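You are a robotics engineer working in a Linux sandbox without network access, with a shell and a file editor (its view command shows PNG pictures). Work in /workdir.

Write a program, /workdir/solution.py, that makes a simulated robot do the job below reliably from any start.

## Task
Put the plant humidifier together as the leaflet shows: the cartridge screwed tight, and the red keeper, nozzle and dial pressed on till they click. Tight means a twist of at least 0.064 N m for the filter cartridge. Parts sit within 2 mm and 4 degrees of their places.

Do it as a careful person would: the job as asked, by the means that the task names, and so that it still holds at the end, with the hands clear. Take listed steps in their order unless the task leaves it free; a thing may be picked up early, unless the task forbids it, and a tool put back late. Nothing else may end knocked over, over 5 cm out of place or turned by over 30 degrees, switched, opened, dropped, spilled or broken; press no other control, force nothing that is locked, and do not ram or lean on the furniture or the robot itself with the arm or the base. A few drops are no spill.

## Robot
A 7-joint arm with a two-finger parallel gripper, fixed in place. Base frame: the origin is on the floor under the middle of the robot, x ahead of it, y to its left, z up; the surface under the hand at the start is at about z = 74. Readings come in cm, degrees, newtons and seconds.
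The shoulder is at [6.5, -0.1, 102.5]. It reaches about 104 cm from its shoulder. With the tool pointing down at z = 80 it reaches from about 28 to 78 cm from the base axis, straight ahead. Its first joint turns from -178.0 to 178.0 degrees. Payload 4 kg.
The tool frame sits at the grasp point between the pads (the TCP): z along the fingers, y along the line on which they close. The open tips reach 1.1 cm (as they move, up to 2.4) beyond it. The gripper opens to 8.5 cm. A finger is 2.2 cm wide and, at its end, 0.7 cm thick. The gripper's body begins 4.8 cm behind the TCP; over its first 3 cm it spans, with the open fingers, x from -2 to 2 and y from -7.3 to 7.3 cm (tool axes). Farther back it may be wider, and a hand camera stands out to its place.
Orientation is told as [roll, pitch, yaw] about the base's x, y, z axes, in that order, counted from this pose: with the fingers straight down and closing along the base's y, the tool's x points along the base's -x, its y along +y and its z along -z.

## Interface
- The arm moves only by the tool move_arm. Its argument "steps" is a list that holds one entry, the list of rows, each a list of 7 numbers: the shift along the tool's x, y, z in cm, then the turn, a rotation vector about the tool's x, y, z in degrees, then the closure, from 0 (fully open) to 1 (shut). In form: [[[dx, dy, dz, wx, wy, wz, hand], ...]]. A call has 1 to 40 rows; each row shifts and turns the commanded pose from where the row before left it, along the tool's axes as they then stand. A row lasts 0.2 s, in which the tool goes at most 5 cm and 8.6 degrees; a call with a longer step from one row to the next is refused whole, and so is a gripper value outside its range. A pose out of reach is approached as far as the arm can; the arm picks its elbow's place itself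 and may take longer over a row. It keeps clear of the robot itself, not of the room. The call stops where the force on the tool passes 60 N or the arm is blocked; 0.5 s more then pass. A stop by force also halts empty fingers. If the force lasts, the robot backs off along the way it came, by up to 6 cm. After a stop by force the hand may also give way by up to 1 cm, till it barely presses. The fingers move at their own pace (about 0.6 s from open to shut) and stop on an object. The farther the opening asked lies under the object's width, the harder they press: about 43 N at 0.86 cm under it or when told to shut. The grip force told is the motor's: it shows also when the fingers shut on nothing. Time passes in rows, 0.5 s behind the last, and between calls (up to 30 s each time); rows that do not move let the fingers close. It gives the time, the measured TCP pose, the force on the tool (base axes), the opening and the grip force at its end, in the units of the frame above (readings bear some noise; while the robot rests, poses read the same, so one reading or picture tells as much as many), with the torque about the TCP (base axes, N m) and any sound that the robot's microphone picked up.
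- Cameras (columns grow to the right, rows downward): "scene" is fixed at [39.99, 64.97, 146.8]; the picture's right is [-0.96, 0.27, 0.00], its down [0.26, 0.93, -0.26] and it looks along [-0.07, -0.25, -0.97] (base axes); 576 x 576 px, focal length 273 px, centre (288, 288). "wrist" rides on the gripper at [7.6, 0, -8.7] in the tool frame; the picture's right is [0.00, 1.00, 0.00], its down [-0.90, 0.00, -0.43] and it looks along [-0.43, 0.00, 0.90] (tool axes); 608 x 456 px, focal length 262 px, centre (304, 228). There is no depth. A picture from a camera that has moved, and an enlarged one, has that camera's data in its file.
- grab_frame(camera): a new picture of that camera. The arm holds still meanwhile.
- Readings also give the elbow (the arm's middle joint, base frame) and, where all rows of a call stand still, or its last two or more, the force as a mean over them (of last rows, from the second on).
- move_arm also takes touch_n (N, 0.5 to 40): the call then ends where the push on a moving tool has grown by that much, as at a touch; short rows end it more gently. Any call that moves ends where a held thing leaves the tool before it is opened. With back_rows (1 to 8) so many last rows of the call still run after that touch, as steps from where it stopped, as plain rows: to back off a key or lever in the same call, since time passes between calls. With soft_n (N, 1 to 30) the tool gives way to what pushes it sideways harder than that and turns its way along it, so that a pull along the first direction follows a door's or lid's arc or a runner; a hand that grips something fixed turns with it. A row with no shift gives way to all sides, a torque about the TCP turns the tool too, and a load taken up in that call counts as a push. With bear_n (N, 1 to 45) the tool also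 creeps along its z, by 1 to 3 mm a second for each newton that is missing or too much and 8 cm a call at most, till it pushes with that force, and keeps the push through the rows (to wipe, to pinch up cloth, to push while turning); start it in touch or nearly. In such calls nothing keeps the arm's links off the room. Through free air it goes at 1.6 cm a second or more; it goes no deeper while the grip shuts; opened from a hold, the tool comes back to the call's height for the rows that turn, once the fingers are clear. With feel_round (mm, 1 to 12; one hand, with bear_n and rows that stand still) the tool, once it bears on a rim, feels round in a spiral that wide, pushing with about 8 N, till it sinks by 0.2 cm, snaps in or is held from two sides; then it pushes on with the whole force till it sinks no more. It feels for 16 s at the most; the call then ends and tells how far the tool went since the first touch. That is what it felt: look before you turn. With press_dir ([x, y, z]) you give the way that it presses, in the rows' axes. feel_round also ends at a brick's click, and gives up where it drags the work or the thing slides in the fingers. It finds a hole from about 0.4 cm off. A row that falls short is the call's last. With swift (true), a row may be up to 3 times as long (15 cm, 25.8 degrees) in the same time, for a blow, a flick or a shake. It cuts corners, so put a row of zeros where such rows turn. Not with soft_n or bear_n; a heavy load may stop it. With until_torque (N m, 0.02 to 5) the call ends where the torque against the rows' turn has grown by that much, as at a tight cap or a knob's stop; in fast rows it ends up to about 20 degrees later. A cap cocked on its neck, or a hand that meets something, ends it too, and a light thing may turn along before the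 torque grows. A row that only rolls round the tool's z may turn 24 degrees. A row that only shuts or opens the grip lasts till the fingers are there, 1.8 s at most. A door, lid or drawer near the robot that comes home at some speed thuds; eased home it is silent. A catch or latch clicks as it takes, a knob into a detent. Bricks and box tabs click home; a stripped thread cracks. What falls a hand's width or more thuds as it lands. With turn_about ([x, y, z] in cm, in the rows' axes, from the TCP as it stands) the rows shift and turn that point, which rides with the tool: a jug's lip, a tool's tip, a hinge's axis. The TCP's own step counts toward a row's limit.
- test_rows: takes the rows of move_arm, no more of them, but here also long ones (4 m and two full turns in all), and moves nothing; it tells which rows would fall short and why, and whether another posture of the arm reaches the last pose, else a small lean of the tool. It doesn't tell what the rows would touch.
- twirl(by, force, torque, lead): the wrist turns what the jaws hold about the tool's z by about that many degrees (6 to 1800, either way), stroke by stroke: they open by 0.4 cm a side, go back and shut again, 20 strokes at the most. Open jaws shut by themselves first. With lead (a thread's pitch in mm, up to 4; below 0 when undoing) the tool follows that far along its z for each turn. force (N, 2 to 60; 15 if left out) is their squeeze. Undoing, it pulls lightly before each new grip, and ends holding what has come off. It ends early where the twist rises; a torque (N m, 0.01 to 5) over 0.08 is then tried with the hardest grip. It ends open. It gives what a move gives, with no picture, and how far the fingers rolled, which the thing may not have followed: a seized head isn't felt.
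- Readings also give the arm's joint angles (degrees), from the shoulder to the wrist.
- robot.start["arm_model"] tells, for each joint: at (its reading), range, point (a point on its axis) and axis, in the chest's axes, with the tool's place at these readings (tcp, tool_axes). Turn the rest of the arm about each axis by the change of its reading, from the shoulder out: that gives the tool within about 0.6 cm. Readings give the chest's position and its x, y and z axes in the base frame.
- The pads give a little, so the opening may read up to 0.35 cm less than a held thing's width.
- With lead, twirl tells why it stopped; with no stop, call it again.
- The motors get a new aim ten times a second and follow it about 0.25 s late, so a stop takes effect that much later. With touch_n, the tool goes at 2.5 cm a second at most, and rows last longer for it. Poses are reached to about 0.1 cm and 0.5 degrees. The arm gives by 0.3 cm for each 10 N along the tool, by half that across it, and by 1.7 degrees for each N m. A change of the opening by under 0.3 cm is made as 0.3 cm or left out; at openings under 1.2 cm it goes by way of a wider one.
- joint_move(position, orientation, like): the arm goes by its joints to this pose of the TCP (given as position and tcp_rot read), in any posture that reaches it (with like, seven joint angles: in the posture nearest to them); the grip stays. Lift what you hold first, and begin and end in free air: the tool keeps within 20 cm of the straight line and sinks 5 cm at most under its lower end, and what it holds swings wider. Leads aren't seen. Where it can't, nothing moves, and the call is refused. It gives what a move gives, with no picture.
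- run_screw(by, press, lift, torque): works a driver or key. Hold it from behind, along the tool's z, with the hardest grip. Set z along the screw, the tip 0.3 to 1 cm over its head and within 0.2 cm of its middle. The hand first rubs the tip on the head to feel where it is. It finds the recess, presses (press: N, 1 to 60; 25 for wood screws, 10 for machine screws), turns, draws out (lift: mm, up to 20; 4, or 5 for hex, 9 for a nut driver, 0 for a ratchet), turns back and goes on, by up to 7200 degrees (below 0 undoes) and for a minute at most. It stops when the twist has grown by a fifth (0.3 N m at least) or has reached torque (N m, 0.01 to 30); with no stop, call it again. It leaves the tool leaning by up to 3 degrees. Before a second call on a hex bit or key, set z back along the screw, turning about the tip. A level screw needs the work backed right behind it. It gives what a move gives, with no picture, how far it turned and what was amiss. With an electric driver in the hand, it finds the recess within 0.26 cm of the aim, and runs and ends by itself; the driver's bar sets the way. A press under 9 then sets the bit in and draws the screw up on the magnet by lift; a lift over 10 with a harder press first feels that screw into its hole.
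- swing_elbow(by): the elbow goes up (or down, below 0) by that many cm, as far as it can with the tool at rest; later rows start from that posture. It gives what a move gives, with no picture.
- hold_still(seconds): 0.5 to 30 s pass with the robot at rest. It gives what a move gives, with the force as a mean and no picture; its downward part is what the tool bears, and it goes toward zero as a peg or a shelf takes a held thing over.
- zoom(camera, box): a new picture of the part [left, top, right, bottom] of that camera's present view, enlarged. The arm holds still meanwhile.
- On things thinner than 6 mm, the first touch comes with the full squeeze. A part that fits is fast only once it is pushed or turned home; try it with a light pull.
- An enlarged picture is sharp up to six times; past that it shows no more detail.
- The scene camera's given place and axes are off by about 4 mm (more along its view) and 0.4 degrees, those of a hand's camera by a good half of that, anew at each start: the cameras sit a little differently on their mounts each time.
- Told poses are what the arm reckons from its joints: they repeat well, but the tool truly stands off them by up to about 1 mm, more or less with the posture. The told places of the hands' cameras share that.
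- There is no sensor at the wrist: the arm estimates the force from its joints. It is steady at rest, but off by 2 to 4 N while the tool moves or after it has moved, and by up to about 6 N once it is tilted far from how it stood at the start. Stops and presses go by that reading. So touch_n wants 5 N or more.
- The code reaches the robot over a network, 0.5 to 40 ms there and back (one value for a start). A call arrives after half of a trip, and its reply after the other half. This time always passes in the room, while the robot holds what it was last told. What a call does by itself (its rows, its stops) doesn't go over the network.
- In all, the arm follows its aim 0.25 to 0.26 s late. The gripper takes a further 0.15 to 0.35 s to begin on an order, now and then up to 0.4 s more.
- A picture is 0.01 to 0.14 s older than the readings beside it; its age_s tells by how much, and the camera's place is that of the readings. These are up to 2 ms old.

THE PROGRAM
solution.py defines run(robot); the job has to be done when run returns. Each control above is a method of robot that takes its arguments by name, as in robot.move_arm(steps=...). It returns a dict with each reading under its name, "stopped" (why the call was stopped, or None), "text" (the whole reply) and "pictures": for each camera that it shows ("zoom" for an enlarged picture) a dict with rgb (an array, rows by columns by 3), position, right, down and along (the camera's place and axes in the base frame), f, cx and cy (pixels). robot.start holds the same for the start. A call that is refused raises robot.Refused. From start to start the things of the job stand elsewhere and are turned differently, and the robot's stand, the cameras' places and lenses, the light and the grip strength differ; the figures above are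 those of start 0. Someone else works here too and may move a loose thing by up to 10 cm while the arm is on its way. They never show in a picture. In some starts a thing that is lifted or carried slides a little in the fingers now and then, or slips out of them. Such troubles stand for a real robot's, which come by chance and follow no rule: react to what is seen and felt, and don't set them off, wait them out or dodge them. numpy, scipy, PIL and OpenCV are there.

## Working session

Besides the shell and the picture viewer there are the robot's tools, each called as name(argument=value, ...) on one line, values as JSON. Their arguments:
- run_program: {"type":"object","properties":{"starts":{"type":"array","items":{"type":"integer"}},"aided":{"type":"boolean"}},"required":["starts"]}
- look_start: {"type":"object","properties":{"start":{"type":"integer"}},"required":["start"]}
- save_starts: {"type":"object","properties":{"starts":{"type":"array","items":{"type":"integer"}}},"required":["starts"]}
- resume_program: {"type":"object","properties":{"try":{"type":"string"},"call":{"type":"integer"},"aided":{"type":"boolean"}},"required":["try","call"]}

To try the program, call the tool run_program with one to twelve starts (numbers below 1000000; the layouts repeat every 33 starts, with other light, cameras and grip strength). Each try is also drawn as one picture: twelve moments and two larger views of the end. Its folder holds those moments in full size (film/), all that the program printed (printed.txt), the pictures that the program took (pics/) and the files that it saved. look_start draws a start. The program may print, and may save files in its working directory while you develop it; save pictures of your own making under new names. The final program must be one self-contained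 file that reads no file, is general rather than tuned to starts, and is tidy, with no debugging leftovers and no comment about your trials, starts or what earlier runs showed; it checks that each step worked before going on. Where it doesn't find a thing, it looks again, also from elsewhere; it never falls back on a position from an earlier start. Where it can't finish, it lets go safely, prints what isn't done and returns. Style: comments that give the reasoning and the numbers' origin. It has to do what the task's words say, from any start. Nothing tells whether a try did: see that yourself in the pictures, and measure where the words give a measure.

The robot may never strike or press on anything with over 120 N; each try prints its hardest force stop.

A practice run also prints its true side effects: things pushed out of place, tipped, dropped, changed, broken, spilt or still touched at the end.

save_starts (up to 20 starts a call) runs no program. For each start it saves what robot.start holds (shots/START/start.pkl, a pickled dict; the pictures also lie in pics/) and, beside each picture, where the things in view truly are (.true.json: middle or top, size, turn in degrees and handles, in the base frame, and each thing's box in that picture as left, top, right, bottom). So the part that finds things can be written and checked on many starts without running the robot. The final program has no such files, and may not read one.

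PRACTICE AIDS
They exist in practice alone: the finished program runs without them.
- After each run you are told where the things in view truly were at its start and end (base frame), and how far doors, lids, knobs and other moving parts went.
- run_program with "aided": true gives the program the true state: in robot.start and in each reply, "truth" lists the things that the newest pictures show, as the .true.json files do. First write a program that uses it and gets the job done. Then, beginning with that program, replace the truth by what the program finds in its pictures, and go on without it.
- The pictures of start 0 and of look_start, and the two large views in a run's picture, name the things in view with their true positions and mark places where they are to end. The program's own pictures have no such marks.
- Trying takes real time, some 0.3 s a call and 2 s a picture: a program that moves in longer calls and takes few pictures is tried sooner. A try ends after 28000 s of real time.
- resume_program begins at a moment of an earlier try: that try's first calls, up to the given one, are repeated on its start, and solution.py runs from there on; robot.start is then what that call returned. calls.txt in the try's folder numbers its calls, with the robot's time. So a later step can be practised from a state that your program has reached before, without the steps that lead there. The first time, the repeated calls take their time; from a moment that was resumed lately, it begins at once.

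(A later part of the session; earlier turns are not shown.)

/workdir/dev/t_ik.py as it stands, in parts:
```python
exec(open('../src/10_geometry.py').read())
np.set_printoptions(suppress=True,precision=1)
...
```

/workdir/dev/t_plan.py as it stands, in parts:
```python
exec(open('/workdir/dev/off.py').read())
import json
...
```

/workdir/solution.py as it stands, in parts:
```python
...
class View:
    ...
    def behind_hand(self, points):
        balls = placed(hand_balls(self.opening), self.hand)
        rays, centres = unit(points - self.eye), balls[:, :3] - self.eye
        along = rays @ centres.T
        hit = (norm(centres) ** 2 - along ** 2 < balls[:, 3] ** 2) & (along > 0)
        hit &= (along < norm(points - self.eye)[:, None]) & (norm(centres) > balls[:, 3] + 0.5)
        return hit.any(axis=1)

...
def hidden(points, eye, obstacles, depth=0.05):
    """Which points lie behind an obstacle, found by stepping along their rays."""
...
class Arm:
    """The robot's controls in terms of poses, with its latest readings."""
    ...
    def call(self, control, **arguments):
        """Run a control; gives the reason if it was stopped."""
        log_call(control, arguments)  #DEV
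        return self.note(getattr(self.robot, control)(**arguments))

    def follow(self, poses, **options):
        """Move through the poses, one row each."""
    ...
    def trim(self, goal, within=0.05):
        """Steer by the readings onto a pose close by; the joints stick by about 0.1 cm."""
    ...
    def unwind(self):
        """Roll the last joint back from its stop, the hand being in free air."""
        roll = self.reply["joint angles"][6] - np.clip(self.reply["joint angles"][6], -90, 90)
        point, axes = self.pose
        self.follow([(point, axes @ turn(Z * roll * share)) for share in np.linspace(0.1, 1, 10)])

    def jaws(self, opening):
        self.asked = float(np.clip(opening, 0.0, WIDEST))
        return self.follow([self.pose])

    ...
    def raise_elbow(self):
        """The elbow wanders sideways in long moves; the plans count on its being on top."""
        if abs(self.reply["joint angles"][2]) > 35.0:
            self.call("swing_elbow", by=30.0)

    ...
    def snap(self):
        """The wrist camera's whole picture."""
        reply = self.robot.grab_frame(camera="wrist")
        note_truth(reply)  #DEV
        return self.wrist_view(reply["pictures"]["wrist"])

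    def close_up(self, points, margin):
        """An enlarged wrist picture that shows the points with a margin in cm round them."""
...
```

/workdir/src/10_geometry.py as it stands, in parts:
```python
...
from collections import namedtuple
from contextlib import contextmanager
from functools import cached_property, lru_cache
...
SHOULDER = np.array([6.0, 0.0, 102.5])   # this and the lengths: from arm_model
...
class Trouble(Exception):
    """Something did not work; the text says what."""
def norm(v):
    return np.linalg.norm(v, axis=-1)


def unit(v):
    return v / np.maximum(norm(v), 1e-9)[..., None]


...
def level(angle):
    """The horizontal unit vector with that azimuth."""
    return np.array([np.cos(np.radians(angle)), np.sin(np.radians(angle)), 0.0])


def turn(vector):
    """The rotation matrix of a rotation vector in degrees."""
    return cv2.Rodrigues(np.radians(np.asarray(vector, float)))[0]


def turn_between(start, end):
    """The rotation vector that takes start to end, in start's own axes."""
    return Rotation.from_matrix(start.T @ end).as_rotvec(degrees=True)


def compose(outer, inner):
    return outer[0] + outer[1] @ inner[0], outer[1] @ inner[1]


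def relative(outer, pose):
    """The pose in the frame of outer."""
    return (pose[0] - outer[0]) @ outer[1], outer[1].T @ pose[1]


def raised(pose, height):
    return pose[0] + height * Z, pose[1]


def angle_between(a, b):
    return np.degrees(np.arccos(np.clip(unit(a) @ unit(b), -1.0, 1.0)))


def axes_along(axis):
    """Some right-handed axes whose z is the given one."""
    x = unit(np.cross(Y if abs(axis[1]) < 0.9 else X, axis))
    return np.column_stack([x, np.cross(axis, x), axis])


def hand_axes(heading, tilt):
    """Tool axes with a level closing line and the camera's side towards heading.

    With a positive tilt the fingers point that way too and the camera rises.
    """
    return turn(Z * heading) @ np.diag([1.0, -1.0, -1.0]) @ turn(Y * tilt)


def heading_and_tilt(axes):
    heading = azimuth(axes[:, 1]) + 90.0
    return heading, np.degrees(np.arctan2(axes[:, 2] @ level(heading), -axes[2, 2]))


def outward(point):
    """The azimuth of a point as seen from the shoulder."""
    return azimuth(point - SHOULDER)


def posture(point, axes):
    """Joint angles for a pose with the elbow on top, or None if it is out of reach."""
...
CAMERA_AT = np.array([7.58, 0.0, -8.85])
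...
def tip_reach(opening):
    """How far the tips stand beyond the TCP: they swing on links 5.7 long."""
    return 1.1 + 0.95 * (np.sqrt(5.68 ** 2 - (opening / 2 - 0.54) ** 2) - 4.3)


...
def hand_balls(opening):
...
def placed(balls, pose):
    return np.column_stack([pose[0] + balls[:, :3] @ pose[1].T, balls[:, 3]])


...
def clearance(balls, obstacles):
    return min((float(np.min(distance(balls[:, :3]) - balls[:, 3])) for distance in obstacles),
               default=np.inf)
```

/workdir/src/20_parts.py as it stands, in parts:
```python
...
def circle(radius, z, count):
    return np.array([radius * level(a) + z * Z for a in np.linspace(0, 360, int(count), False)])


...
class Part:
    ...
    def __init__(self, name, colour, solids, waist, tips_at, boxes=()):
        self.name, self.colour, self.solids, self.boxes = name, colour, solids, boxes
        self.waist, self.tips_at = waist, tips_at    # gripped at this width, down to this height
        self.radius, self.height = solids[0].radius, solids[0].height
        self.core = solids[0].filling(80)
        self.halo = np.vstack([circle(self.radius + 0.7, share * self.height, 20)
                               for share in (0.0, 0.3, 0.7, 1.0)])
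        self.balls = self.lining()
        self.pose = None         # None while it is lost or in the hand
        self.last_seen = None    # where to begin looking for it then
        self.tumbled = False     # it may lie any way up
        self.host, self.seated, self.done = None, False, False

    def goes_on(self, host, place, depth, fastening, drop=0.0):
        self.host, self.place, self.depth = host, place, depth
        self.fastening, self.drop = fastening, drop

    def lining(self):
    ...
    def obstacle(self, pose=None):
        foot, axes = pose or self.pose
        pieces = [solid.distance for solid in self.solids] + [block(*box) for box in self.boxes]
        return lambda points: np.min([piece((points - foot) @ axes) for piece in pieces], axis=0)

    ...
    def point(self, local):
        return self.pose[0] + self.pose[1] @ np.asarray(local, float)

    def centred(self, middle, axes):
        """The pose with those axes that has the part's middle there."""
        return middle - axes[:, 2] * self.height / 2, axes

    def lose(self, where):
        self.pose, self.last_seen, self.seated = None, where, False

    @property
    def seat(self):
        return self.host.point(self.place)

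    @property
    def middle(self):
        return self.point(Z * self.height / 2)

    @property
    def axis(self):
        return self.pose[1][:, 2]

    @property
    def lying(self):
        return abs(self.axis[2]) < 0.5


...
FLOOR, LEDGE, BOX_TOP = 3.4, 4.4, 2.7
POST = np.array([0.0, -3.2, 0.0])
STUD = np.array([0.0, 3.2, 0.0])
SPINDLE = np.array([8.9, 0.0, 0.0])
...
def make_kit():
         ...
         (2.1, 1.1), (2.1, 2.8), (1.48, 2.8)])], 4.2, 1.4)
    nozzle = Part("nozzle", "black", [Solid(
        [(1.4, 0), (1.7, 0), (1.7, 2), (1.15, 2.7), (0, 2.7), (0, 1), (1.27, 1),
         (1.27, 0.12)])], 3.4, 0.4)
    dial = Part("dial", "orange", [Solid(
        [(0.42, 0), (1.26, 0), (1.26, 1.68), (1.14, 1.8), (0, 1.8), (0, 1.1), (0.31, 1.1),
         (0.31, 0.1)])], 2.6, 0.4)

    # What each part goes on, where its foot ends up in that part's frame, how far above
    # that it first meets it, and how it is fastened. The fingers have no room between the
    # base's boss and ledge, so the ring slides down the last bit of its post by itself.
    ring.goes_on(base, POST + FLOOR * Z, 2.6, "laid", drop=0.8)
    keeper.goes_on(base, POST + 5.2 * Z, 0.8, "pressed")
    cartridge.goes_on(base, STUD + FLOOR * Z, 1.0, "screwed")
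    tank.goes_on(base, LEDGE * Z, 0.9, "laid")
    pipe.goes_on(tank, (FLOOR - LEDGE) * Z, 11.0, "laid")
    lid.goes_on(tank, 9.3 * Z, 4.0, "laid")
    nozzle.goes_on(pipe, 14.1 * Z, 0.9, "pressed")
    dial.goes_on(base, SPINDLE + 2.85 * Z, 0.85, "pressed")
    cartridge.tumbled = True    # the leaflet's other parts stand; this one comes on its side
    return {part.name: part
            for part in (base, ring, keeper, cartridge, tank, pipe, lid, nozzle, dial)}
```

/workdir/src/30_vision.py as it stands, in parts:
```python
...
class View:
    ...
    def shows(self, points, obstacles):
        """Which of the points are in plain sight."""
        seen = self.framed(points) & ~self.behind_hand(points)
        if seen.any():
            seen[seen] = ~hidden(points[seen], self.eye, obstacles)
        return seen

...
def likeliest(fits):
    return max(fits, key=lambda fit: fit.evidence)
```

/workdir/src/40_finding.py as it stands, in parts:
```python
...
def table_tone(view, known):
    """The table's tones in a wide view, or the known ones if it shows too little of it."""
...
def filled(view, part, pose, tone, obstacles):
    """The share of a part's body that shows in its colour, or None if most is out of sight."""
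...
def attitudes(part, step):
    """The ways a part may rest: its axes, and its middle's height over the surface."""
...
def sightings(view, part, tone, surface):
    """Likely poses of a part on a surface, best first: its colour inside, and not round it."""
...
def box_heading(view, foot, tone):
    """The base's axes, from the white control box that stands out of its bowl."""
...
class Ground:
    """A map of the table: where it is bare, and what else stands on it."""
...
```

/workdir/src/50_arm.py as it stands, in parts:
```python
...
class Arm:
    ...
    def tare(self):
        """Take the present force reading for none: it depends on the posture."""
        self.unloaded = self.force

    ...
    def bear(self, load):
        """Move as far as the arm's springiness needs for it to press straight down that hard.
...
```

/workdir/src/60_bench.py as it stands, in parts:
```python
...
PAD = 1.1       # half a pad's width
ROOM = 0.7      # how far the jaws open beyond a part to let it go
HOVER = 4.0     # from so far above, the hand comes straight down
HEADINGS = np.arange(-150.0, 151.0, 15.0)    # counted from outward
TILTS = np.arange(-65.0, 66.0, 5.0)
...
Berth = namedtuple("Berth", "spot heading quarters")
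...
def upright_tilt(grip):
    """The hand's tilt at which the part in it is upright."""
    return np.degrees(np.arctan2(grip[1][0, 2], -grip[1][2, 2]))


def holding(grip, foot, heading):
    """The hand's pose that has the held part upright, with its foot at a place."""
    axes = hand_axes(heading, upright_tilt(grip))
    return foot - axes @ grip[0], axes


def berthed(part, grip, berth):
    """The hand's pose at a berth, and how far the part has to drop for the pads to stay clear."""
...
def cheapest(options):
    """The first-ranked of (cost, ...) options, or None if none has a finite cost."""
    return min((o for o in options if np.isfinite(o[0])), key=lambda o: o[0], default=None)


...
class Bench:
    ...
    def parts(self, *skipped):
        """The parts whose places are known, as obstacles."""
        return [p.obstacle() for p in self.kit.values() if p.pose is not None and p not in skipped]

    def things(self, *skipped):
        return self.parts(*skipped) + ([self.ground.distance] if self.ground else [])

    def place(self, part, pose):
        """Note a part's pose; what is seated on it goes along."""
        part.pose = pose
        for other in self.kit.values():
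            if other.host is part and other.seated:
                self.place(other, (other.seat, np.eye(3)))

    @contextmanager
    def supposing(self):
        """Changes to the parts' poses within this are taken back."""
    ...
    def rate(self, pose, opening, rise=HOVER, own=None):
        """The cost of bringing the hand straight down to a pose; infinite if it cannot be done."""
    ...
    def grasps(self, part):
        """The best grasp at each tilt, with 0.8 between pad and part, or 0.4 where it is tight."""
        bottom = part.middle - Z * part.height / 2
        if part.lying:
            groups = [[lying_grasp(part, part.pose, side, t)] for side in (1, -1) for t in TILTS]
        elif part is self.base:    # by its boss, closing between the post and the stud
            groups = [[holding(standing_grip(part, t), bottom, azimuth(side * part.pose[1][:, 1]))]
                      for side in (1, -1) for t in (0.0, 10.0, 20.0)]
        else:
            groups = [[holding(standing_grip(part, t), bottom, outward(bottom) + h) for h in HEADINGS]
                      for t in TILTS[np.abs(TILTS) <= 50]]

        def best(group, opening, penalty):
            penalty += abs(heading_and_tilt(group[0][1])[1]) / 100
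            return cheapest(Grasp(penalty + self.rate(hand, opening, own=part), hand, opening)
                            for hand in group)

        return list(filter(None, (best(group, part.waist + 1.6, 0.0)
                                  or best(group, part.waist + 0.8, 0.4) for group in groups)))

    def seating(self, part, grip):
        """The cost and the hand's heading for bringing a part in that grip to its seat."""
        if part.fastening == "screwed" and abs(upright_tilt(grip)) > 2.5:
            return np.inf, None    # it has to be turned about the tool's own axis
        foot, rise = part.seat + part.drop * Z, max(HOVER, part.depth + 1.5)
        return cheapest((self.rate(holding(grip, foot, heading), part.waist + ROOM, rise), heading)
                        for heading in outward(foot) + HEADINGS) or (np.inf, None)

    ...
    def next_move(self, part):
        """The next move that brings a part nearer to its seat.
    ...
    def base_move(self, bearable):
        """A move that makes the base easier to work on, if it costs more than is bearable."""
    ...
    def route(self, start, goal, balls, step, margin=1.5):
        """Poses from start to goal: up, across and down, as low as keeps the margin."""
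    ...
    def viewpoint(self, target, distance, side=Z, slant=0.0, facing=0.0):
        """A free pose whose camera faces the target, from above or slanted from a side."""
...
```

View /workdir/start0/pics/000_scene.png

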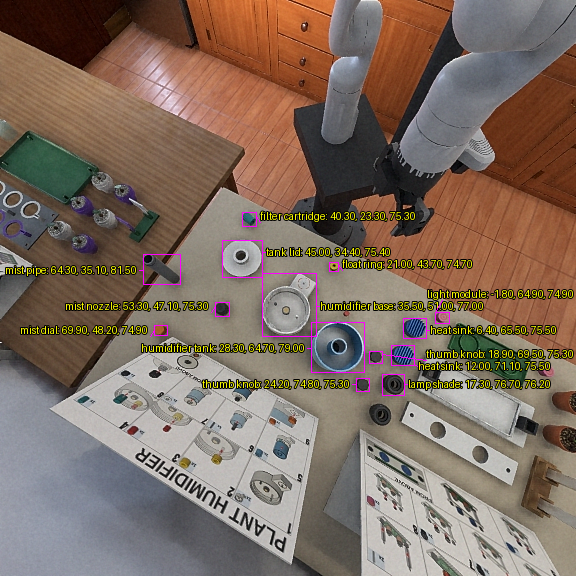

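```bash
cd /workdir && cat > src/00_header.py <<'EOF'
"""Puts the plant humidifier together in the leaflet's order.

The parts are found by their colours in the wrist camera's pictures and then measured by
fitting their known outlines to enlarged pictures. The job goes in rounds: look over the
bench, plan the next move for the first part that is not done, make it, and check it. So
a part that was moved, or that slid or slipped out of the fingers, is simply met again
in the next round.
"""

EOF
cat > src/70_scout.py <<'EOF'


# --------------------------------------------------------------------------
# Finding and measuring the parts
# --------------------------------------------------------------------------

SURE = 0.45     # the support that tells a part from others of its colour
STILL = 0.3     # less will do where it is known to be that part


def station(direction, radius):
    """A pose from which the camera, 40 over the table, sees it to 45 cm on either side."""
    axes = hand_axes(direction, 35.0)
    return SHOULDER * [1, 1, 0] + radius * level(direction) + 114.0 * Z - axes @ CAMERA_AT, axes


class Scout:
    """Moves the hand about the bench and keeps track of the parts."""

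    def __init__(self, robot):
        self.arm, self.bench = Arm(robot), Bench()
        self.kit, self.base = self.bench.kit, self.bench.base
        self.held = self.grip = self.tone = None
        scene = robot.start["pictures"]["scene"]    # the search begins where this camera aims
        eye, along = np.array(scene["position"]), np.array(scene["along"])
        for part in self.kit.values():
            part.last_seen = eye + along * (self.bench.top - eye[2]) / along[2]

    def balls(self):
        """The hand and what it holds, in the tool frame."""
        hand = hand_balls(self.arm.width)
        return np.vstack([hand, placed(self.held.balls, self.grip)]) if self.held else hand

    def screens(self, part):
        """What may hide a part from the camera."""
        held = [self.held] if self.held not in (None, part) else []
        return self.bench.parts(part) + [p.obstacle(compose(self.arm.pose, self.grip)) for p in held]

    def check_hold(self):
        """The jaws are told to close well beyond the part, and get there if it is gone."""
        part = self.held
        if part and self.arm.width < self.arm.asked + 0.2:
            self.held = None
            part.lose(self.arm.pose[0])
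            raise Trouble(f"the {part.name} slipped out of the fingers")

    def go(self, goal):
        way = self.bench.route(self.arm.pose, goal, self.balls(), 2.0 if self.held else 3.5)
        stopped = self.arm.follow(way)
        self.check_hold()
        if stopped or norm(self.arm.pose[0] - goal[0]) > 1.5:
            raise Trouble(f"the arm did not get where it should ({stopped})")
        self.arm.raise_elbow()

    def measure(self, part, guess, span, needed, around=None):
        """The part's pose near a guess, from a close-up of it or of the points around.

        Gives None if the picture does not show that part there.
        """
        around = placed(part.balls, guess) if around is None else around
        view = self.arm.close_up(around, span + 0.8)
        with self.bench.supposing():
            self.bench.place(part, guess)
            screens, bottom, lying = self.screens(part), part.bottom, part.lying
        if part.tumbled and part is not self.base:
            guesses = [part.centred(bottom + height * Z, axes) for axes, height in attitudes(part, 30)]
            fits = [Fit(view, part, pose, [X, Y], [15 * Z], span, screens) for pose in guesses]
            fits[0].evidence *= 1.1    # upright, unless the picture speaks against it
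            fits = sorted(fits, key=lambda fit: -fit.evidence)[:3]
            fit = likeliest([*fits, *(Fit(view, part, fit.pose, [X, Y], [5 * Z], 0.0, screens)
                                      for fit in fits)])
        else:
            turns = [4 * Z] if lying or part is self.base else []
            fit = Fit(view, part, guess, [X, Y], turns, span, screens)
        share = filled(view, part, fit.pose, self.tone, screens)
        log_fit('measure', view, part, guess, fit, share, needed)  #DEV
        return fit.pose if fit.support > needed and (share is None or share > 0.5) else None

    def remeasure(self, part, span, needed=STILL, around=None):
        """Measure a part where it should be, and count it as lost if it is not there."""
        pose = self.measure(part, part.pose, span, needed, around)
        if pose is None:
            part.lose(part.middle)
        self.bench.place(part, pose)
        return pose is not None

    def guesses(self, view, part):
        """Poses at which the view shows something like the part."""
        if part is self.base:    # under the tank or the lid, it is found by them
            shown = next(p for p in (self.kit["lid"], self.kit["tank"], part) if p.seated or p is part)
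            feet = [foot - shown.rise * Z for foot, _ in
                    sightings(view, shown, self.tone, self.bench.top + shown.rise)]
            return [(foot, box_heading(view, foot, self.tone)) for foot in feet]
        found = []
        for surface in self.bench.surfaces() if part.tumbled else [self.bench.top]:
            found += sightings(view, part, self.tone, surface)
        return [pose for pose in found if self.bench.rests(part, pose)]

    def review(self, view, checked):
        """Check on the loose parts that a view shows, and look in it for the lost ones."""
        loose = [part for part in self.kit.values() if not part.seated]
        for part in loose:
            if part.pose is not None and part not in checked:
                others = [p.obstacle() for p in loose if p is not part and p.pose is not None]
                if view.shows(placed(part.balls, part.pose)[:, :3], others).mean() > 0.7:
                    self.remeasure(part, 1.0, SURE)
                    checked.add(part)
        for part in loose:
            for guess in self.guesses(view, part) if part.pose is None else []:
                self.bench.place(part, self.measure(part, guess, 1.6, SURE))
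                if part.pose is not None:
                    checked.add(part)
                    break

    def survey(self, wanted):
        """Look over the bench, from more places as long as a part is missing."""
        direction = np.mean([outward(p.middle if p.pose else p.last_seen) for p in (wanted, self.base)])
        views, checked = [], set()
        for radius, aside in product((52.0, 40.0, 64.0), (0.0, 22.0, -22.0, 44.0, -44.0)):
            self.go(station(direction + aside, radius))
            view = self.arm.snap()
            self.tone = table_tone(view, self.tone)
            keep(view, 'survey', tone=self.tone)  #DEV
            if self.tone is None:
                continue
            views.append((view, self.tone))
            self.review(view, checked)
            missing = [part for part in self.kit.values() if part.pose is None]
            if not missing and (self.bench.ground or len(views) >= 3):
                break
            for part in missing if len(views) >= 5 else []:
                part.tumbled = True
        if self.base.pose is None or wanted.pose is None:
            raise Trouble(f"the {(wanted if self.base.pose else self.base).name} is nowhere to be seen")
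        if not self.bench.ground:
            self.bench.ground = Ground(views, [p for p in self.kit.values() if p.pose], self.bench.top)

    def examine(self, part):
        """See how a part lies: only a look at one of its ends tells which is which."""
        side = part.axis if part.lying else level(outward(part.middle) + 90.0)
        for way, slant in product((side, -side), (35.0, 20.0)):
            pose = self.bench.viewpoint(part.middle, 14.0 + part.height, way, slant)
            if pose:
                self.go(pose)
                break
        if not self.remeasure(part, 1.0, SURE):
            raise Trouble(f"the {part.name} is not where it seemed to be")
        part.tumbled = False

    def calibrate(self):
        """Find how the camera sits on the hand, from where it sees the base from four places."""
        centre = self.base.point(LEDGE * Z)
        left = level(outward(centre) + 90.0)
        # The unknowns, each by the size to be expected: the base's place, and the camera's
        # shift (which is mostly along its view) and turn.
        sizes = np.array([5.0, 5.0, 0.15, 0.2, 0.2, 0.5, 0.25, 0.25, 0.25])
        slopes, seen = [], []
        for place in ((32.0,), (17.0,), (20.0, left, 20.0, 90.0), (20.0, -left, 20.0, -90.0)):
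            pose = self.bench.viewpoint(centre, *place)
            if pose is None:
                continue
            self.go(pose)
            view = self.arm.close_up(placed(self.base.balls, self.base.pose), 1.7)
            ray, axes = unit(centre - view.eye), view.camera[1]
            fit = likeliest(Fit(view, self.base, (self.base.pose[0] + depth * ray, self.base.pose[1]),
                                np.eye(3), [3 * Z], 0.8, self.screens(self.base))
                            for depth in (-0.6, -0.3, 0.0, 0.3, 0.6))
            log_fit('cal', view, self.base, self.base.pose, fit, None, SURE)  #DEV
            if fit.support < SURE:
                self.base.lose(centre)
                raise Trouble("the base is not where it was")
            at = fit.pose[0] + LEDGE * Z
            slopes.append(np.hstack([np.eye(3), -axes, -np.cross(np.radians(axes.T), at - view.eye).T]))
            seen.append(at - centre)
        if len(seen) < 2:
            raise Trouble("the camera cannot get a good look at the base")
        slopes, seen = np.vstack(slopes) * sizes / 0.06, np.concatenate(seen) / 0.06    # a fit's error
        amounts = np.linalg.solve(slopes.T @ slopes + np.eye(9), slopes.T @ seen)
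        say('mount', amounts * sizes, 'resid', np.abs(slopes @ amounts - seen).max() * .06)  #DEV
        if np.abs(slopes @ amounts - seen).max() > 5.0:
            raise Trouble("the views of the base do not agree")
        shift, camera_shift, camera_turn = np.split(amounts * sizes, 3)
        self.arm.mount = compose(self.arm.mount, (camera_shift, turn(camera_turn)))
        self.bench.top += shift[2]
        for part in self.kit.values():
            part.pose = part.pose and raised(part.pose, shift[2])
        self.base.pose = self.base.pose[0] + shift * [1, 1, 0], fit.pose[1]

    def measure_grip(self):
        """See how the part sits in the fingers; it can only shift and turn between the pads."""
        part, hand = self.held, self.arm.pose
        guess, across = compose(hand, self.grip), hand[1][:, 1]
        view = self.arm.close_up(placed(part.balls, guess), 1.4)
        ray = unit(guess[0] + guess[1][:, 2] * part.tips_at - view.eye)
        fit = Fit(view, part, guess, [0.2 * np.cross(across, ray), 0.1 * across, 0.15 * ray],
                  [2 * across], 0.6, self.screens(part))
        log_fit('grip', view, part, guess, fit, None, STILL, hand)  #DEV
        if fit.support < STILL:
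            raise Trouble(f"the {part.name} does not sit in the fingers as it should")
        self.grip = relative(hand, fit.pose)
EOF
cat > src/80_fitter.py <<'EOF'


# --------------------------------------------------------------------------
# Putting the parts together
# --------------------------------------------------------------------------

TOUCH = 7.0        # N; the force reading is off by up to 4 while the arm moves
TIGHT = 0.078      # N m; the task's 0.064 and a fifth
PATIENCE = 8       # rounds with trouble that one part may take


class Fitter(Scout):
    def __init__(self, robot):
        super().__init__(robot)
        self.home = None    # the berth from which the held part was taken
        self.calibrated = self.base_placed = False

    def height(self):
        """How far the held part's foot is above its seat."""
        return compose(self.arm.pose, self.grip)[0][2] - self.held.seat[2]

    def grasp(self, part, grasp):
        """Come down on a part, steering by a last look at it, and close the jaws."""
        arm, grip = self.arm, relative(grasp.hand, part.pose)
        arm.jaws(grasp.opening)
        self.go(raised(grasp.hand, HOVER))
        planned = part.pose
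        if not self.remeasure(part, 1.0):
            raise Trouble(f"the {part.name} is no longer where it was")
        goal = compose(part.pose, relative(planned, grasp.hand))
        arm.trim(raised(goal, HOVER - 0.3), 0.15)
        if arm.shift(goal[0] - arm.pose[0], 0.4, touch_n=TOUCH + 3):
            arm.shift(HOVER * Z)
            raise Trouble(f"the fingers met something on the way to the {part.name}")
        arm.trim(goal, 0.08)
        arm.jaws(part.waist - 1.0)    # 0.86 under its width gives the full squeeze
        say('  took', part.name, arm.width, arm.reply['grip_force'], 'miss', arm.pose[0] - goal[0])  #DEV
        if not -0.45 < arm.width - part.waist < 0.25:    # the pads give by up to 0.35
            arm.jaws(grasp.opening)
            arm.shift(HOVER * Z)
            part.lose(part.middle)
            raise Trouble(f"what the fingers closed on is not as wide as the {part.name}")
        heading, tilt = heading_and_tilt(goal[1])
        self.home = Berth(part.bottom, heading, round((tilt - upright_tilt(grip)) / 90))
        self.held, self.grip = part, relative(arm.pose, part.pose)
        self.grip[0][1] = 0.0    # the pads centre it
        self.bench.place(part, None)

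    def let_go(self, pose):
        """Take the load off, open the jaws and rise."""
        part, arm = self.held, self.arm
        if arm.load > 1.5:
            arm.bear(0.0)
        arm.jaws(part.waist + ROOM)
        self.held = None
        self.bench.place(part, pose)
        arm.shift(HOVER * Z)

    def set_down(self, berth):
        part, arm = self.held, self.arm
        self.go(raised(berthed(part, self.grip, berth)[0], 2.0))
        with suppress(Trouble):    # the touch will tell the height in any case
            self.measure_grip()
        goal, drop = berthed(part, self.grip, berth)
        arm.trim(raised(goal, 1.0), 0.2)
        arm.tare()
        arm.shift(goal[0] - arm.pose[0] - (0.0 if drop else 0.3) * Z, 0.2, touch_n=TOUCH - 1)
        self.check_hold()
        say('  set down', part.name, arm.pose[0] - goal[0], 'drop', drop, 'load', arm.load)  #DEV
        foot, axes = compose(goal, self.grip)
        self.let_go((foot - drop * Z, upright_or_flat(axes)))

    def peek(self, heading):
        """Hold the part just so far off its seat that the camera sees both, and measure them."""
        part, arm = self.held, self.arm
        rim = part.mouth + circle(1.0, 0.1, 8)
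        hover = holding(self.grip, part.mouth + 1.2 * Z, heading)
        obstacles = [self.bench.table, *self.bench.things()]
        options = sorted(product(range(0, 13, 2), range(-180, 180, 45), (0, 2, 4, 7)),
                         key=lambda o: o[0] + abs(o[1]) / 200 + 1.3 * o[2])
        for back, aside, up in options:
            pose = hover[0] - back * level(heading + aside) + up * Z, hover[1]
            if posture(*pose) is None or clearance(placed(self.balls(), pose), obstacles) < 0.7:
                continue
            view, held = arm.view(arm.lens, pose), part.obstacle(compose(pose, self.grip))
            if not (view.behind_hand(rim).any() or hidden(rim, view.eye, [held], -0.1).any()):
                break
        else:
            raise Trouble(f"the camera cannot see past the {part.name}")
        say('  peek', back, aside, up)  #DEV
        self.go(pose)
        self.measure_grip()
        around = part.mouth + circle(5.1 if part is self.kit["tank"] else 1.8, 0.0, 8)
        pose = self.measure(part.host, part.host.pose, 0.6, STILL, around)
        if pose is None:
            raise Trouble(f"the {part.host.name} is no longer where it was")
        self.bench.place(part.host, pose)

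    def lower(self):
        """Let the held part down on its seat until it rests; a chamfer may check it for a moment."""
        part, arm = self.held, self.arm
        for _ in range(5):
            stopped = arm.shift(-Z * (self.height() - (part.drop or -0.3)), 0.2, touch_n=TOUCH)
            self.check_hold()
            say('  down', self.height(), arm.force - arm.unloaded, bool(stopped))  #DEV
            if not stopped or arm.load > 4.0:
                break

    def push(self, loads, too_far):
        """Press down in steps until there is a click, or the hand has sunk too far."""
        for load in loads:
            if self.arm.clicked or too_far():
                break
            self.arm.bear(load)
            say('  press', load, self.arm.pose[0][2] - self.bench.top, self.held and self.height(), self.arm.force - self.arm.unloaded, self.arm.clicked)  #DEV

    def insert(self):
        """Bring the held part onto its seat, as far as it goes without force."""
        part, arm = self.held, self.arm
        for attempt in range(3):
            heading = self.bench.seating(part, self.grip)[1]
            if heading is None:
                raise Trouble(f"the {part.name} cannot be put on as it is held")
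            self.peek(heading)
            self.go(holding(self.grip, part.mouth + 1.2 * Z, heading))
            self.measure_grip()
            arm.trim(holding(self.grip, part.mouth + 0.8 * Z, heading), 0.1, self.grip[0])
            arm.trim(holding(self.grip, part.mouth + 0.4 * Z, heading), 0.05, self.grip[0])
            say('  above', compose(arm.pose, self.grip)[0] - part.mouth)  #DEV
            arm.tare()
            arm.clicked = False
            self.lower()
            if part.fastening == "pressed":    # the nozzle's catch begins just inside its mouth
                self.push((10.0, 14.0), lambda: self.height() < part.depth - 0.3)
            if arm.clicked or self.height() < part.entered:
                return
            say('  caught', self.height())  #DEV
            arm.bear(0.0)
            arm.shift(Z * (part.depth + 1.2 - self.height()), 0.4)
            self.check_hold()
        raise Trouble(f"the {part.name} does not go on")

    def screw(self):
        """Turn the held cartridge until the twist says that it is tight."""
        part, arm = self.held, self.arm
        stopped = None
        for _ in range(6):    # it takes about three turns
            stopped = stopped or arm.call("twirl", by=360, force=20, torque=TIGHT, lead=1.5)
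        # A short, harder stroke makes sure; from 0.1 N m on it only turns the base along.
        if stopped:
            arm.call("twirl", by=30, force=30, torque=0.11, lead=1.5)
        arm.asked = arm.width    # twirl ends open
        arm.tare()
        self.let_go((part.seat, np.eye(3)))
        arm.unwind()
        return "twist" in (stopped or "")

    def thumb(self, part):
        """Press a part home with the shut fingertips, which push harder than the pads can hold."""
        arm, top = self.arm, part.point(part.height * Z)
        options = []
        for tilt, heading in product(TILTS[np.abs(TILTS) <= 45], outward(top) + HEADINGS):
            axes = hand_axes(heading, tilt)
            pose = top - axes @ [-PAD * np.sign(tilt), 0.0, tip_reach(0.0)], axes
            options.append((self.bench.rate(raised(pose, 0.6), 0.0) + abs(tilt) / 50, pose))
        if not cheapest(options):
            raise Trouble(f"the fingertips cannot get at the {part.name}")
        goal, planned = cheapest(options)[1], part.pose[0]
        arm.jaws(0.0)
        self.go(raised(goal, HOVER))
        pose = self.measure(part, part.pose, 0.6, STILL)
        if pose is None:
            raise Trouble(f"the {part.name} is no longer where it was")
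        goal = goal[0] + pose[0] - planned, goal[1]
        arm.trim(raised(goal, 0.6), 0.1)
        arm.tare()
        arm.clicked = False
        arm.shift(-1.2 * Z, 0.2, touch_n=TOUCH)
        # Push fits take 45 N at the most.
        self.push(np.arange(10.0, 53.0, 7.0), lambda: arm.pose[0][2] < goal[0][2] - 1.3)
        arm.bear(0.0)
        arm.shift(HOVER * Z)
        return arm.clicked

    def fasten(self):
        """Fasten the held part on its seat and let it go; tells whether it is fast."""
        part, arm = self.held, self.arm
        part.seated = True
        if part.fastening == "screwed":
            return self.screw()
        if part.fastening == "pressed":    # beyond about 28 N it slides in the pads
            self.push(np.arange(max(10.0, arm.load + 4.0), 30.0, 4.5), lambda: self.height() < -0.2)
        self.let_go((part.seat, np.eye(3)))
        return arm.clicked or part.fastening == "laid"

    def check_seat(self, part):
        """See that a part that was let go is on its seat, and how high."""
        view = self.arm.close_up(placed(part.balls, part.pose), 1.5)
        screens = self.screens(part)
        fit = likeliest(Fit(view, part, raised((part.seat, np.eye(3)), height),
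                            [0.3 * Z, 0.04 * X, 0.04 * Y], (), 0.0, screens) for height in (0.0, 0.35, 0.7))
        log_fit('seat', view, part, part.pose, fit, filled(view, part, fit.pose, self.tone, screens), STILL)  #DEV
        if fit.support < STILL:
            part.lose(part.seat)
            raise Trouble(f"the {part.name} did not stay on its seat")
        return fit.pose[0][2] - part.seat[2]

    def advance(self, part):
        """One round: look, and make the next move towards a part's being done."""
        if self.held:
            self.set_down(self.home)
        self.survey(part)
        if not self.calibrated:
            self.calibrate()
            self.calibrated = True
            self.survey(part)
        move = None if self.base_placed else self.bench.base_move(1.3)
        self.base_placed = move is None
        if part.seated:
            fast = self.thumb(part)
        else:
            if part.tumbled and not move:
                self.examine(part)
            move = move or self.bench.next_move(part)
            say('move', move.part.name, move.cost, 'tilt', heading_and_tilt(move.grasp.hand[1])[1], move.berth)  #DEV
            self.grasp(move.part, move.grasp)
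            if move.berth:
                self.set_down(move.berth)
                self.base_placed |= move.part is self.base
                return
            self.insert()
            fast = self.fasten()
        if part.fastening == "screwed":    # the base may have turned along
            self.survey(part)
        self.check_seat(part)
        part.done = fast
        say('DONE' if fast else 'NOT FAST', part.name, self.arm.reply['t'])  #DEV

    def assemble(self):
        self.arm.unwind()
        for part in list(self.kit.values())[1:]:
            troubles = 0
            for _ in range(2 * PATIENCE):
                try:
                    self.advance(part)
                except Trouble as trouble:
                    print(f"At the {part.name}: {trouble}.")
                    say('TROUBLE', trouble)  #DEV
                    troubles += 1
                if part.done or troubles >= PATIENCE:
                    break
            if not part.done:
                return

    def withdraw(self):
        """Put down what is still in the hand, and take the hand clear of the work."""
        with suppress(Trouble):
            if self.held:
                self.set_down(self.home)
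            self.go(station(outward(self.arm.pose[0]), 40.0))


def run(robot):
    fitter = Fitter(robot)
    note_truth(robot.start)  #DEV
    fitter.assemble()
    fitter.withdraw()
    final_truth(fitter)  #DEV
    undone = [part.name for part in list(fitter.kit.values())[1:] if not part.done]
    print(f"Not done: {', '.join(undone)}." if undone else "The humidifier is put together.")
EOF
python3 - <<'EOF'
import re
def sub(f,a,b):
    s=open(f).read(); assert s.count(a)==1,(f,a,s.count(a)); open(f,'w').write(s.replace(a,b))
sub('src/10_geometry.py','from contextlib import contextmanager','from contextlib import contextmanager, suppress')
sub('src/10_geometry.py','''def hand_axes(heading, tilt):''','''def upright_or_flat(axes):
    """The axes, turned so that their z is exactly vertical or level."""
    z = axes[:, 2]
    rest = np.sign(z[2]) * Z if abs(z[2]) > 0.7 else unit(z * [1, 1, 0])
    return turn(unit(np.cross(z, rest)) * angle_between(z, rest)) @ axes


def hand_axes(heading, tilt):''')
sub('src/20_parts.py','''    def goes_on(self, host, place, depth, fastening, drop=0.0):
        self.host, self.place, self.depth = host, place, depth
        self.fastening, self.drop = fastening, drop
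''','''    def goes_on(self, host, place, depth, entered, fastening, drop=0.0):
        self.host, self.place, self.rise = host, place, host.rise + place[2]
        self.depth, self.entered, self.fastening, self.drop = depth, entered, fastening, drop
''')
sub('src/20_parts.py','''        self.host, self.seated, self.done = None, False, False
''','''        self.host, self.seated, self.done = None, False, False
        self.rise = 0.0          # its foot's height over the table in the end
''')
sub('src/20_parts.py','''        self.pose, self.last_seen, self.seated = None, where, False
''','''        self.pose, self.last_seen, self.seated, self.tumbled = None, where, False, True
''')
sub('src/20_parts.py','''    @property
    def middle(self):''','''    @property
    def mouth(self):
        return self.seat + self.depth * Z

    @property
    def bottom(self):
        """The point of the surface under its middle."""
        return self.middle - Z * (self.radius if self.lying else self.height / 2)

    @property
    def middle(self):''')
s=open('src/20_parts.py').read()
a=s.index('    # What each part goes on'); b=s.index('    cartridge.tumbled')
s=s[:a]+'''    # What each part goes on, where its foot ends up in that part's frame, how far above
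    # that it first meets it, under what height it has surely gone in, and how it is
    # fastened. The fingers have no room between the base's boss and ledge, so the ring
    # slides down the last bit of its post by itself.
    ring.goes_on(base, POST + FLOOR * Z, 2.6, 1.3, "laid", drop=0.8)
    keeper.goes_on(base, POST + 5.2 * Z, 0.8, 0.5, "pressed")
    cartridge.goes_on(base, STUD + FLOOR * Z, 1.0, 0.65, "screwed")
    tank.goes_on(base, LEDGE * Z, 0.9, 0.3, "laid")
    pipe.goes_on(tank, (FLOOR - LEDGE) * Z, 11.0, 0.4, "laid")
    lid.goes_on(pipe, 10.3 * Z, 4.0, 0.3, "laid")
    nozzle.goes_on(pipe, 14.1 * Z, 0.9, 0.75, "pressed")
    dial.goes_on(base, SPINDLE + 2.85 * Z, 0.85, 0.55, "pressed")
'''+s[b:]
open('src/20_parts.py','w').write(s)
sub('src/60_bench.py','''                self.place(other, (other.seat, np.eye(3)))
''','''                self.place(other, pose and (other.seat, np.eye(3)))

    def surfaces(self):
        """The heights at which a dropped part may have come to rest."""
        lid = self.kit["lid"]
        return [self.top, self.top + (lid.rise + 1.1 if lid.seated else FLOOR)]

    def rests(self, part, pose):
        """Whether a part can be there: on the table beside the others, or on the base's top."""
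        with self.supposing():
            part.pose = pose
            middle, aloft = part.middle, part.bottom[2] > self.top + 1.0
        if aloft:
            return self.base.pose is not None and norm((middle - self.base.pose[0])[:2]) < 5.5
        return all(norm((middle - other.middle)[:2]) > (other.radius + part.radius) / 2
                   for other in self.kit.values() if other is not part and other.pose)
''')
sub('src/60_bench.py','''        bottom = part.middle - Z * part.height / 2
''','''        bottom = part.bottom
''')
EOF
cat > dev/devtools.py <<'EOF'


import pickle, time, os
np.set_printoptions(suppress=True, precision=2, linewidth=200)
VERBOSE = False
_known = {'out of reach, approached as far as the arm can','mean force','text','t','position','tcp_rot','ft_force','moment','grip_width','grip_force','joint angles','elbow','chest position','chest axes','pictures','truth','arm_model',"joints allow a turn about the tool's z of"}
_calls = [0]
def log_call(control, arguments):
    _calls[0] += 1
    if VERBOSE or control == 'twirl': say('   >', control, {k: (len(v[0]) if k == 'steps' else v) for k, v in arguments.items()})
def log_reply(r):
    extra = [l[:130] for l in r['text'].split('\n') if l.split(':')[0] not in _known and 'changed by as much' not in l and l.strip()]
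    if VERBOSE or (extra and r['t'] > 0):
        say('   <', r['t'], r['position'], r['tcp_rot'], 'F', r.get('mean force', r['ft_force']), 'M', r['moment'], 'w', r['grip_width'], r['grip_force'], extra or '')
_count = [0]
def keep(view, name, **more):
    _count[0] += 1
    d = {k: v for k, v in view.__dict__.items() if k in ('f','centre','camera','hand')}
    d['jpg'] = cv2.imencode('.jpg', view.rgb, [cv2.IMWRITE_JPEG_QUALITY, 97])[1]
    pickle.dump(dict(view=d, truth={n: TRUTH[n] for n in FRESH}, **more), open('k%03d_%s.pkl' % (_count[0], name.replace(' ', '_')), 'wb'))
TRUE = {'base':'humidifier base','float ring':'float ring','keeper':'float keeper','cartridge':'filter cartridge','tank':'humidifier tank','pipe':'mist pipe','lid':'tank lid','nozzle':'mist nozzle','dial':'mist dial'}
def true_pose(part, t):
    c = np.array(t['centre'], float)
    if part.name == 'base':
        axes = turn(Z * (t['yaw'] - 90)); return c - axes @ [2.4, 0, 3.0], axes
    axes = np.eye(3) if t['tilt'] < 45 else axes_along(-level(t['yaw']))
    return c - axes[:, 2] * part.height / 2, axes
TRUTH = {}; FRESH = set()
def note_truth(r):
    _calls[0] += 1
    FRESH.clear()
    for t in r.get('truth') or []:
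        old = TRUTH.get(t['name'])
        if old and t['name'] not in TRUE.values() and norm(np.array(old['centre']) - t['centre']) > .5: say('  TRUTH: other thing moved', t['name'], old['centre'], t['centre']) if 'knob' not in t['name'] and 'sink' not in t['name'] and 'shade' not in t['name'] else 0
        TRUTH[t['name']] = t; FRESH.add(t['name'])
def log_fit(what, view, part, guess, fit, share, needed, hand=None):
    mid = lambda p: p[0] + p[1][:, 2] * part.height / 2
    out = ['  %s #%d' % (what, _count[0] + 1), part.name, 'sup', fit.support, 'fill', share if share is None else float(share), 'moved', mid(fit.pose) - mid(guess), 'turn %.1f' % (angle_between(guess[1][:, 2], fit.pose[1][:, 2]) if part.name != 'base' else turn_between(guess[1], fit.pose[1])[2])]
    if TRUE[part.name] in FRESH:
        t = TRUTH[TRUE[part.name]]; tp = true_pose(part, t)
        out += ['ERR', mid(fit.pose) - mid(tp), 'ang %.0f' % (angle_between(tp[1][:, 2], fit.pose[1][:, 2]) if part.name != 'base' else turn_between(tp[1], fit.pose[1])[2]), 'tilt', t['tilt']]
    if fit.support <= needed or (share is not None and share <= .5): out += ['REJECT']
    say(*out)
    keep(view, what + '_' + part.name, part=part.name, pose=fit.pose, guess=guess, hand=hand, support=fit.support, share=share)
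def final_truth(job):
    job.arm.snap(); say('END t', job.arm.reply['t'], 'cpu %.0f' % time.process_time())
def say(*a):
    with open('log.txt', 'a') as f: print('%4d' % _calls[0], *[('%.2f' % v if isinstance(v, float) else v) for v in a], file=f)
EOF
python3 - <<'EOF'
s=open('/workdir/dev/off.py').read()
s=s.replace("    if isinstance(v.hand,tuple)","    if 'jpg' in d: v.rgb=cv2.imdecode(d['jpg'],1)\n    if isinstance(v.hand,tuple)")
open('/workdir/dev/off.py','w').write(s)
EOF
dev/build.sh && wc -l solution.py && df -h /workdir | tail -1 && du -sh runs
```

```text
1767 solution.py
/dev/vda        252G  1.9G   80G   3% /
428M	runs
```

run_program(starts=[0,1], aided=true)

```text
start 0: the program ran to its end; ended at 579 s after 453 calls; force stops 0; side effects: none; picture: runs/015_start0/film.png
truly, at the start (base frame, cm): humidifier base middle [35.5, 51.0, 77.0], turned -48.0 degrees; float ring middle [21.0, 43.7, 74.7], turned -84.0 degrees; humidifier tank middle [28.3, 64.7, 79.0], turned 41.0 degrees; mist pipe middle [64.3, 35.1, 81.5], turned 152.0 degrees; tank lid middle [45.0, 34.4, 75.4], turned 16.0 degrees; float keeper middle [21.9, 57.1, 74.7], turned 119.0 degrees; filter cartridge middle [40.3, 23.3, 75.3], turned 123.0 degrees; mist nozzle middle [53.3, 47.1, 75.3], turned -151.0 degrees; mist dial middle [69.9, 48.2, 74.9], turned -4.0 degrees; heat sink middle [6.4, 65.5, 75.5], turned 135.0 degrees; thumb knob middle [18.9, 69.5, 75.3], turned 135.0 degrees; heat sink middle [12.0, 71.1, 75.5], turned 135.0 degrees; light module middle [-1.8, 64.9, 74.9], turned 135.0 degrees; lamp shade middle [17.3, 76.7, 76.2], turned 135.0 degrees; thumb knob middle [24.2, 74.8, 75.3], turned 135.0 degrees
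truly, at the end (base frame, cm): humidifier base middle [35.5, 51.0, 77.0], turned -48.0 degrees; float ring middle [35.0, 55.0, 78.1], turned -29.0 degrees; humidifier tank middle [28.3, 64.7, 79.0], turned 41.0 degrees; mist pipe middle [64.3, 35.1, 81.5], turned 152.0 degrees; tank lid middle [45.0, 34.4, 75.4], turned 16.0 degrees; float keeper middle [35.1, 55.0, 79.9], turned 92.0 degrees; filter cartridge middle [40.0, 23.3, 75.3], turned -147.0 degrees; mist nozzle middle [53.3, 47.1, 75.3], turned -151.0 degrees; mist dial middle [69.9, 48.2, 74.9], turned -4.0 degrees; white name label middle [67.9, 14.8, 78.7], turned -45.0 degrees; purple name label middle [72.1, 19.1, 78.7], turned -45.0 degrees; label holder middle [70.0, 17.0, 75.5], turned -45.0 degrees
At the cartridge: no free way for the hand.
At the cartridge: no free way for the hand.
At the cartridge: no free way for the hand.
At the cartridge: no free way for the hand.
At the cartridge: no free way for the hand.
At the cartridge: no free way for the hand.
At the cartridge: no free way for the hand.
At the cartridge: no free way for the hand.
Not done: cartridge, tank, pipe, lid, nozzle, dial.

start 1: the program ran to its end; ended at 622 s after 446 calls; force stops 1, the hardest at 67 N; side effects: none; picture: runs/015_start1/film.png
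truly, at the start (base frame, cm): humidifier base middle [54.2, 38.2, 77.0], turned 134.0 degrees; float ring middle [37.1, 37.4, 74.7], turned 131.0 degrees; humidifier tank middle [41.9, 45.9, 79.0], turned 146.0 degrees; mist pipe middle [75.5, 35.0, 81.5], turned 138.0 degrees; tank lid middle [59.0, 18.2, 75.4], turned -127.0 degrees; float keeper middle [43.3, 58.5, 74.7], turned 51.0 degrees; filter cartridge middle [35.2, 27.2, 75.3], turned -109.0 degrees; mist nozzle middle [62.4, 32.3, 75.3], turned 160.0 degrees; mist dial middle [51.4, 23.4, 74.9], turned 137.0 degrees; heat sink middle [13.5, 58.5, 75.5], turned 135.0 degrees; thumb knob middle [26.0, 62.4, 75.3], turned 135.0 degrees; heat sink middle [19.0, 64.0, 75.5], turned 135.0 degrees; light module middle [5.2, 57.8, 74.9], turned 135.0 degrees; thumb knob middle [31.3, 67.7, 75.3], turned 135.0 degrees; lamp shade middle [24.3, 69.6, 76.2], turned 135.0 degrees
truly, at the end (base frame, cm): humidifier base middle [49.5, 33.7, 77.0], turned -84.0 degrees; float ring middle [51.5, 37.2, 78.1], turned -80.0 degrees; humidifier tank middle [36.5, 47.2, 79.0], turned 151.0 degrees; mist pipe middle [75.5, 35.0, 81.5], turned 138.0 degrees; tank lid middle [59.0, 18.2, 75.4], turned -127.0 degrees; float keeper middle [51.5, 37.2, 79.9], turned 63.0 degrees; filter cartridge middle [35.2, 27.2, 75.3], turned -109.0 degrees; mist nozzle middle [62.4, 32.3, 75.3], turned 160.0 degrees; mist dial middle [51.4, 23.4, 74.9], turned 137.0 degrees
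At the float ring: the fingers met something on the way to the float ring.
At the cartridge: the cartridge is not where it seemed to be.
At the cartridge: the cartridge is not where it seemed to be.
At the cartridge: the cartridge is not where it seemed to be.
At the cartridge: the cartridge is not where it seemed to be.
At the cartridge: the cartridge is not where it seemed to be.
At the cartridge: the cartridge is not where it seemed to be.
At the cartridge: the cartridge is not where it seemed to be.
At the cartridge: the cartridge is not where it seemed to be.
Not done: cartridge, tank, pipe, lid, nozzle, dial.
```

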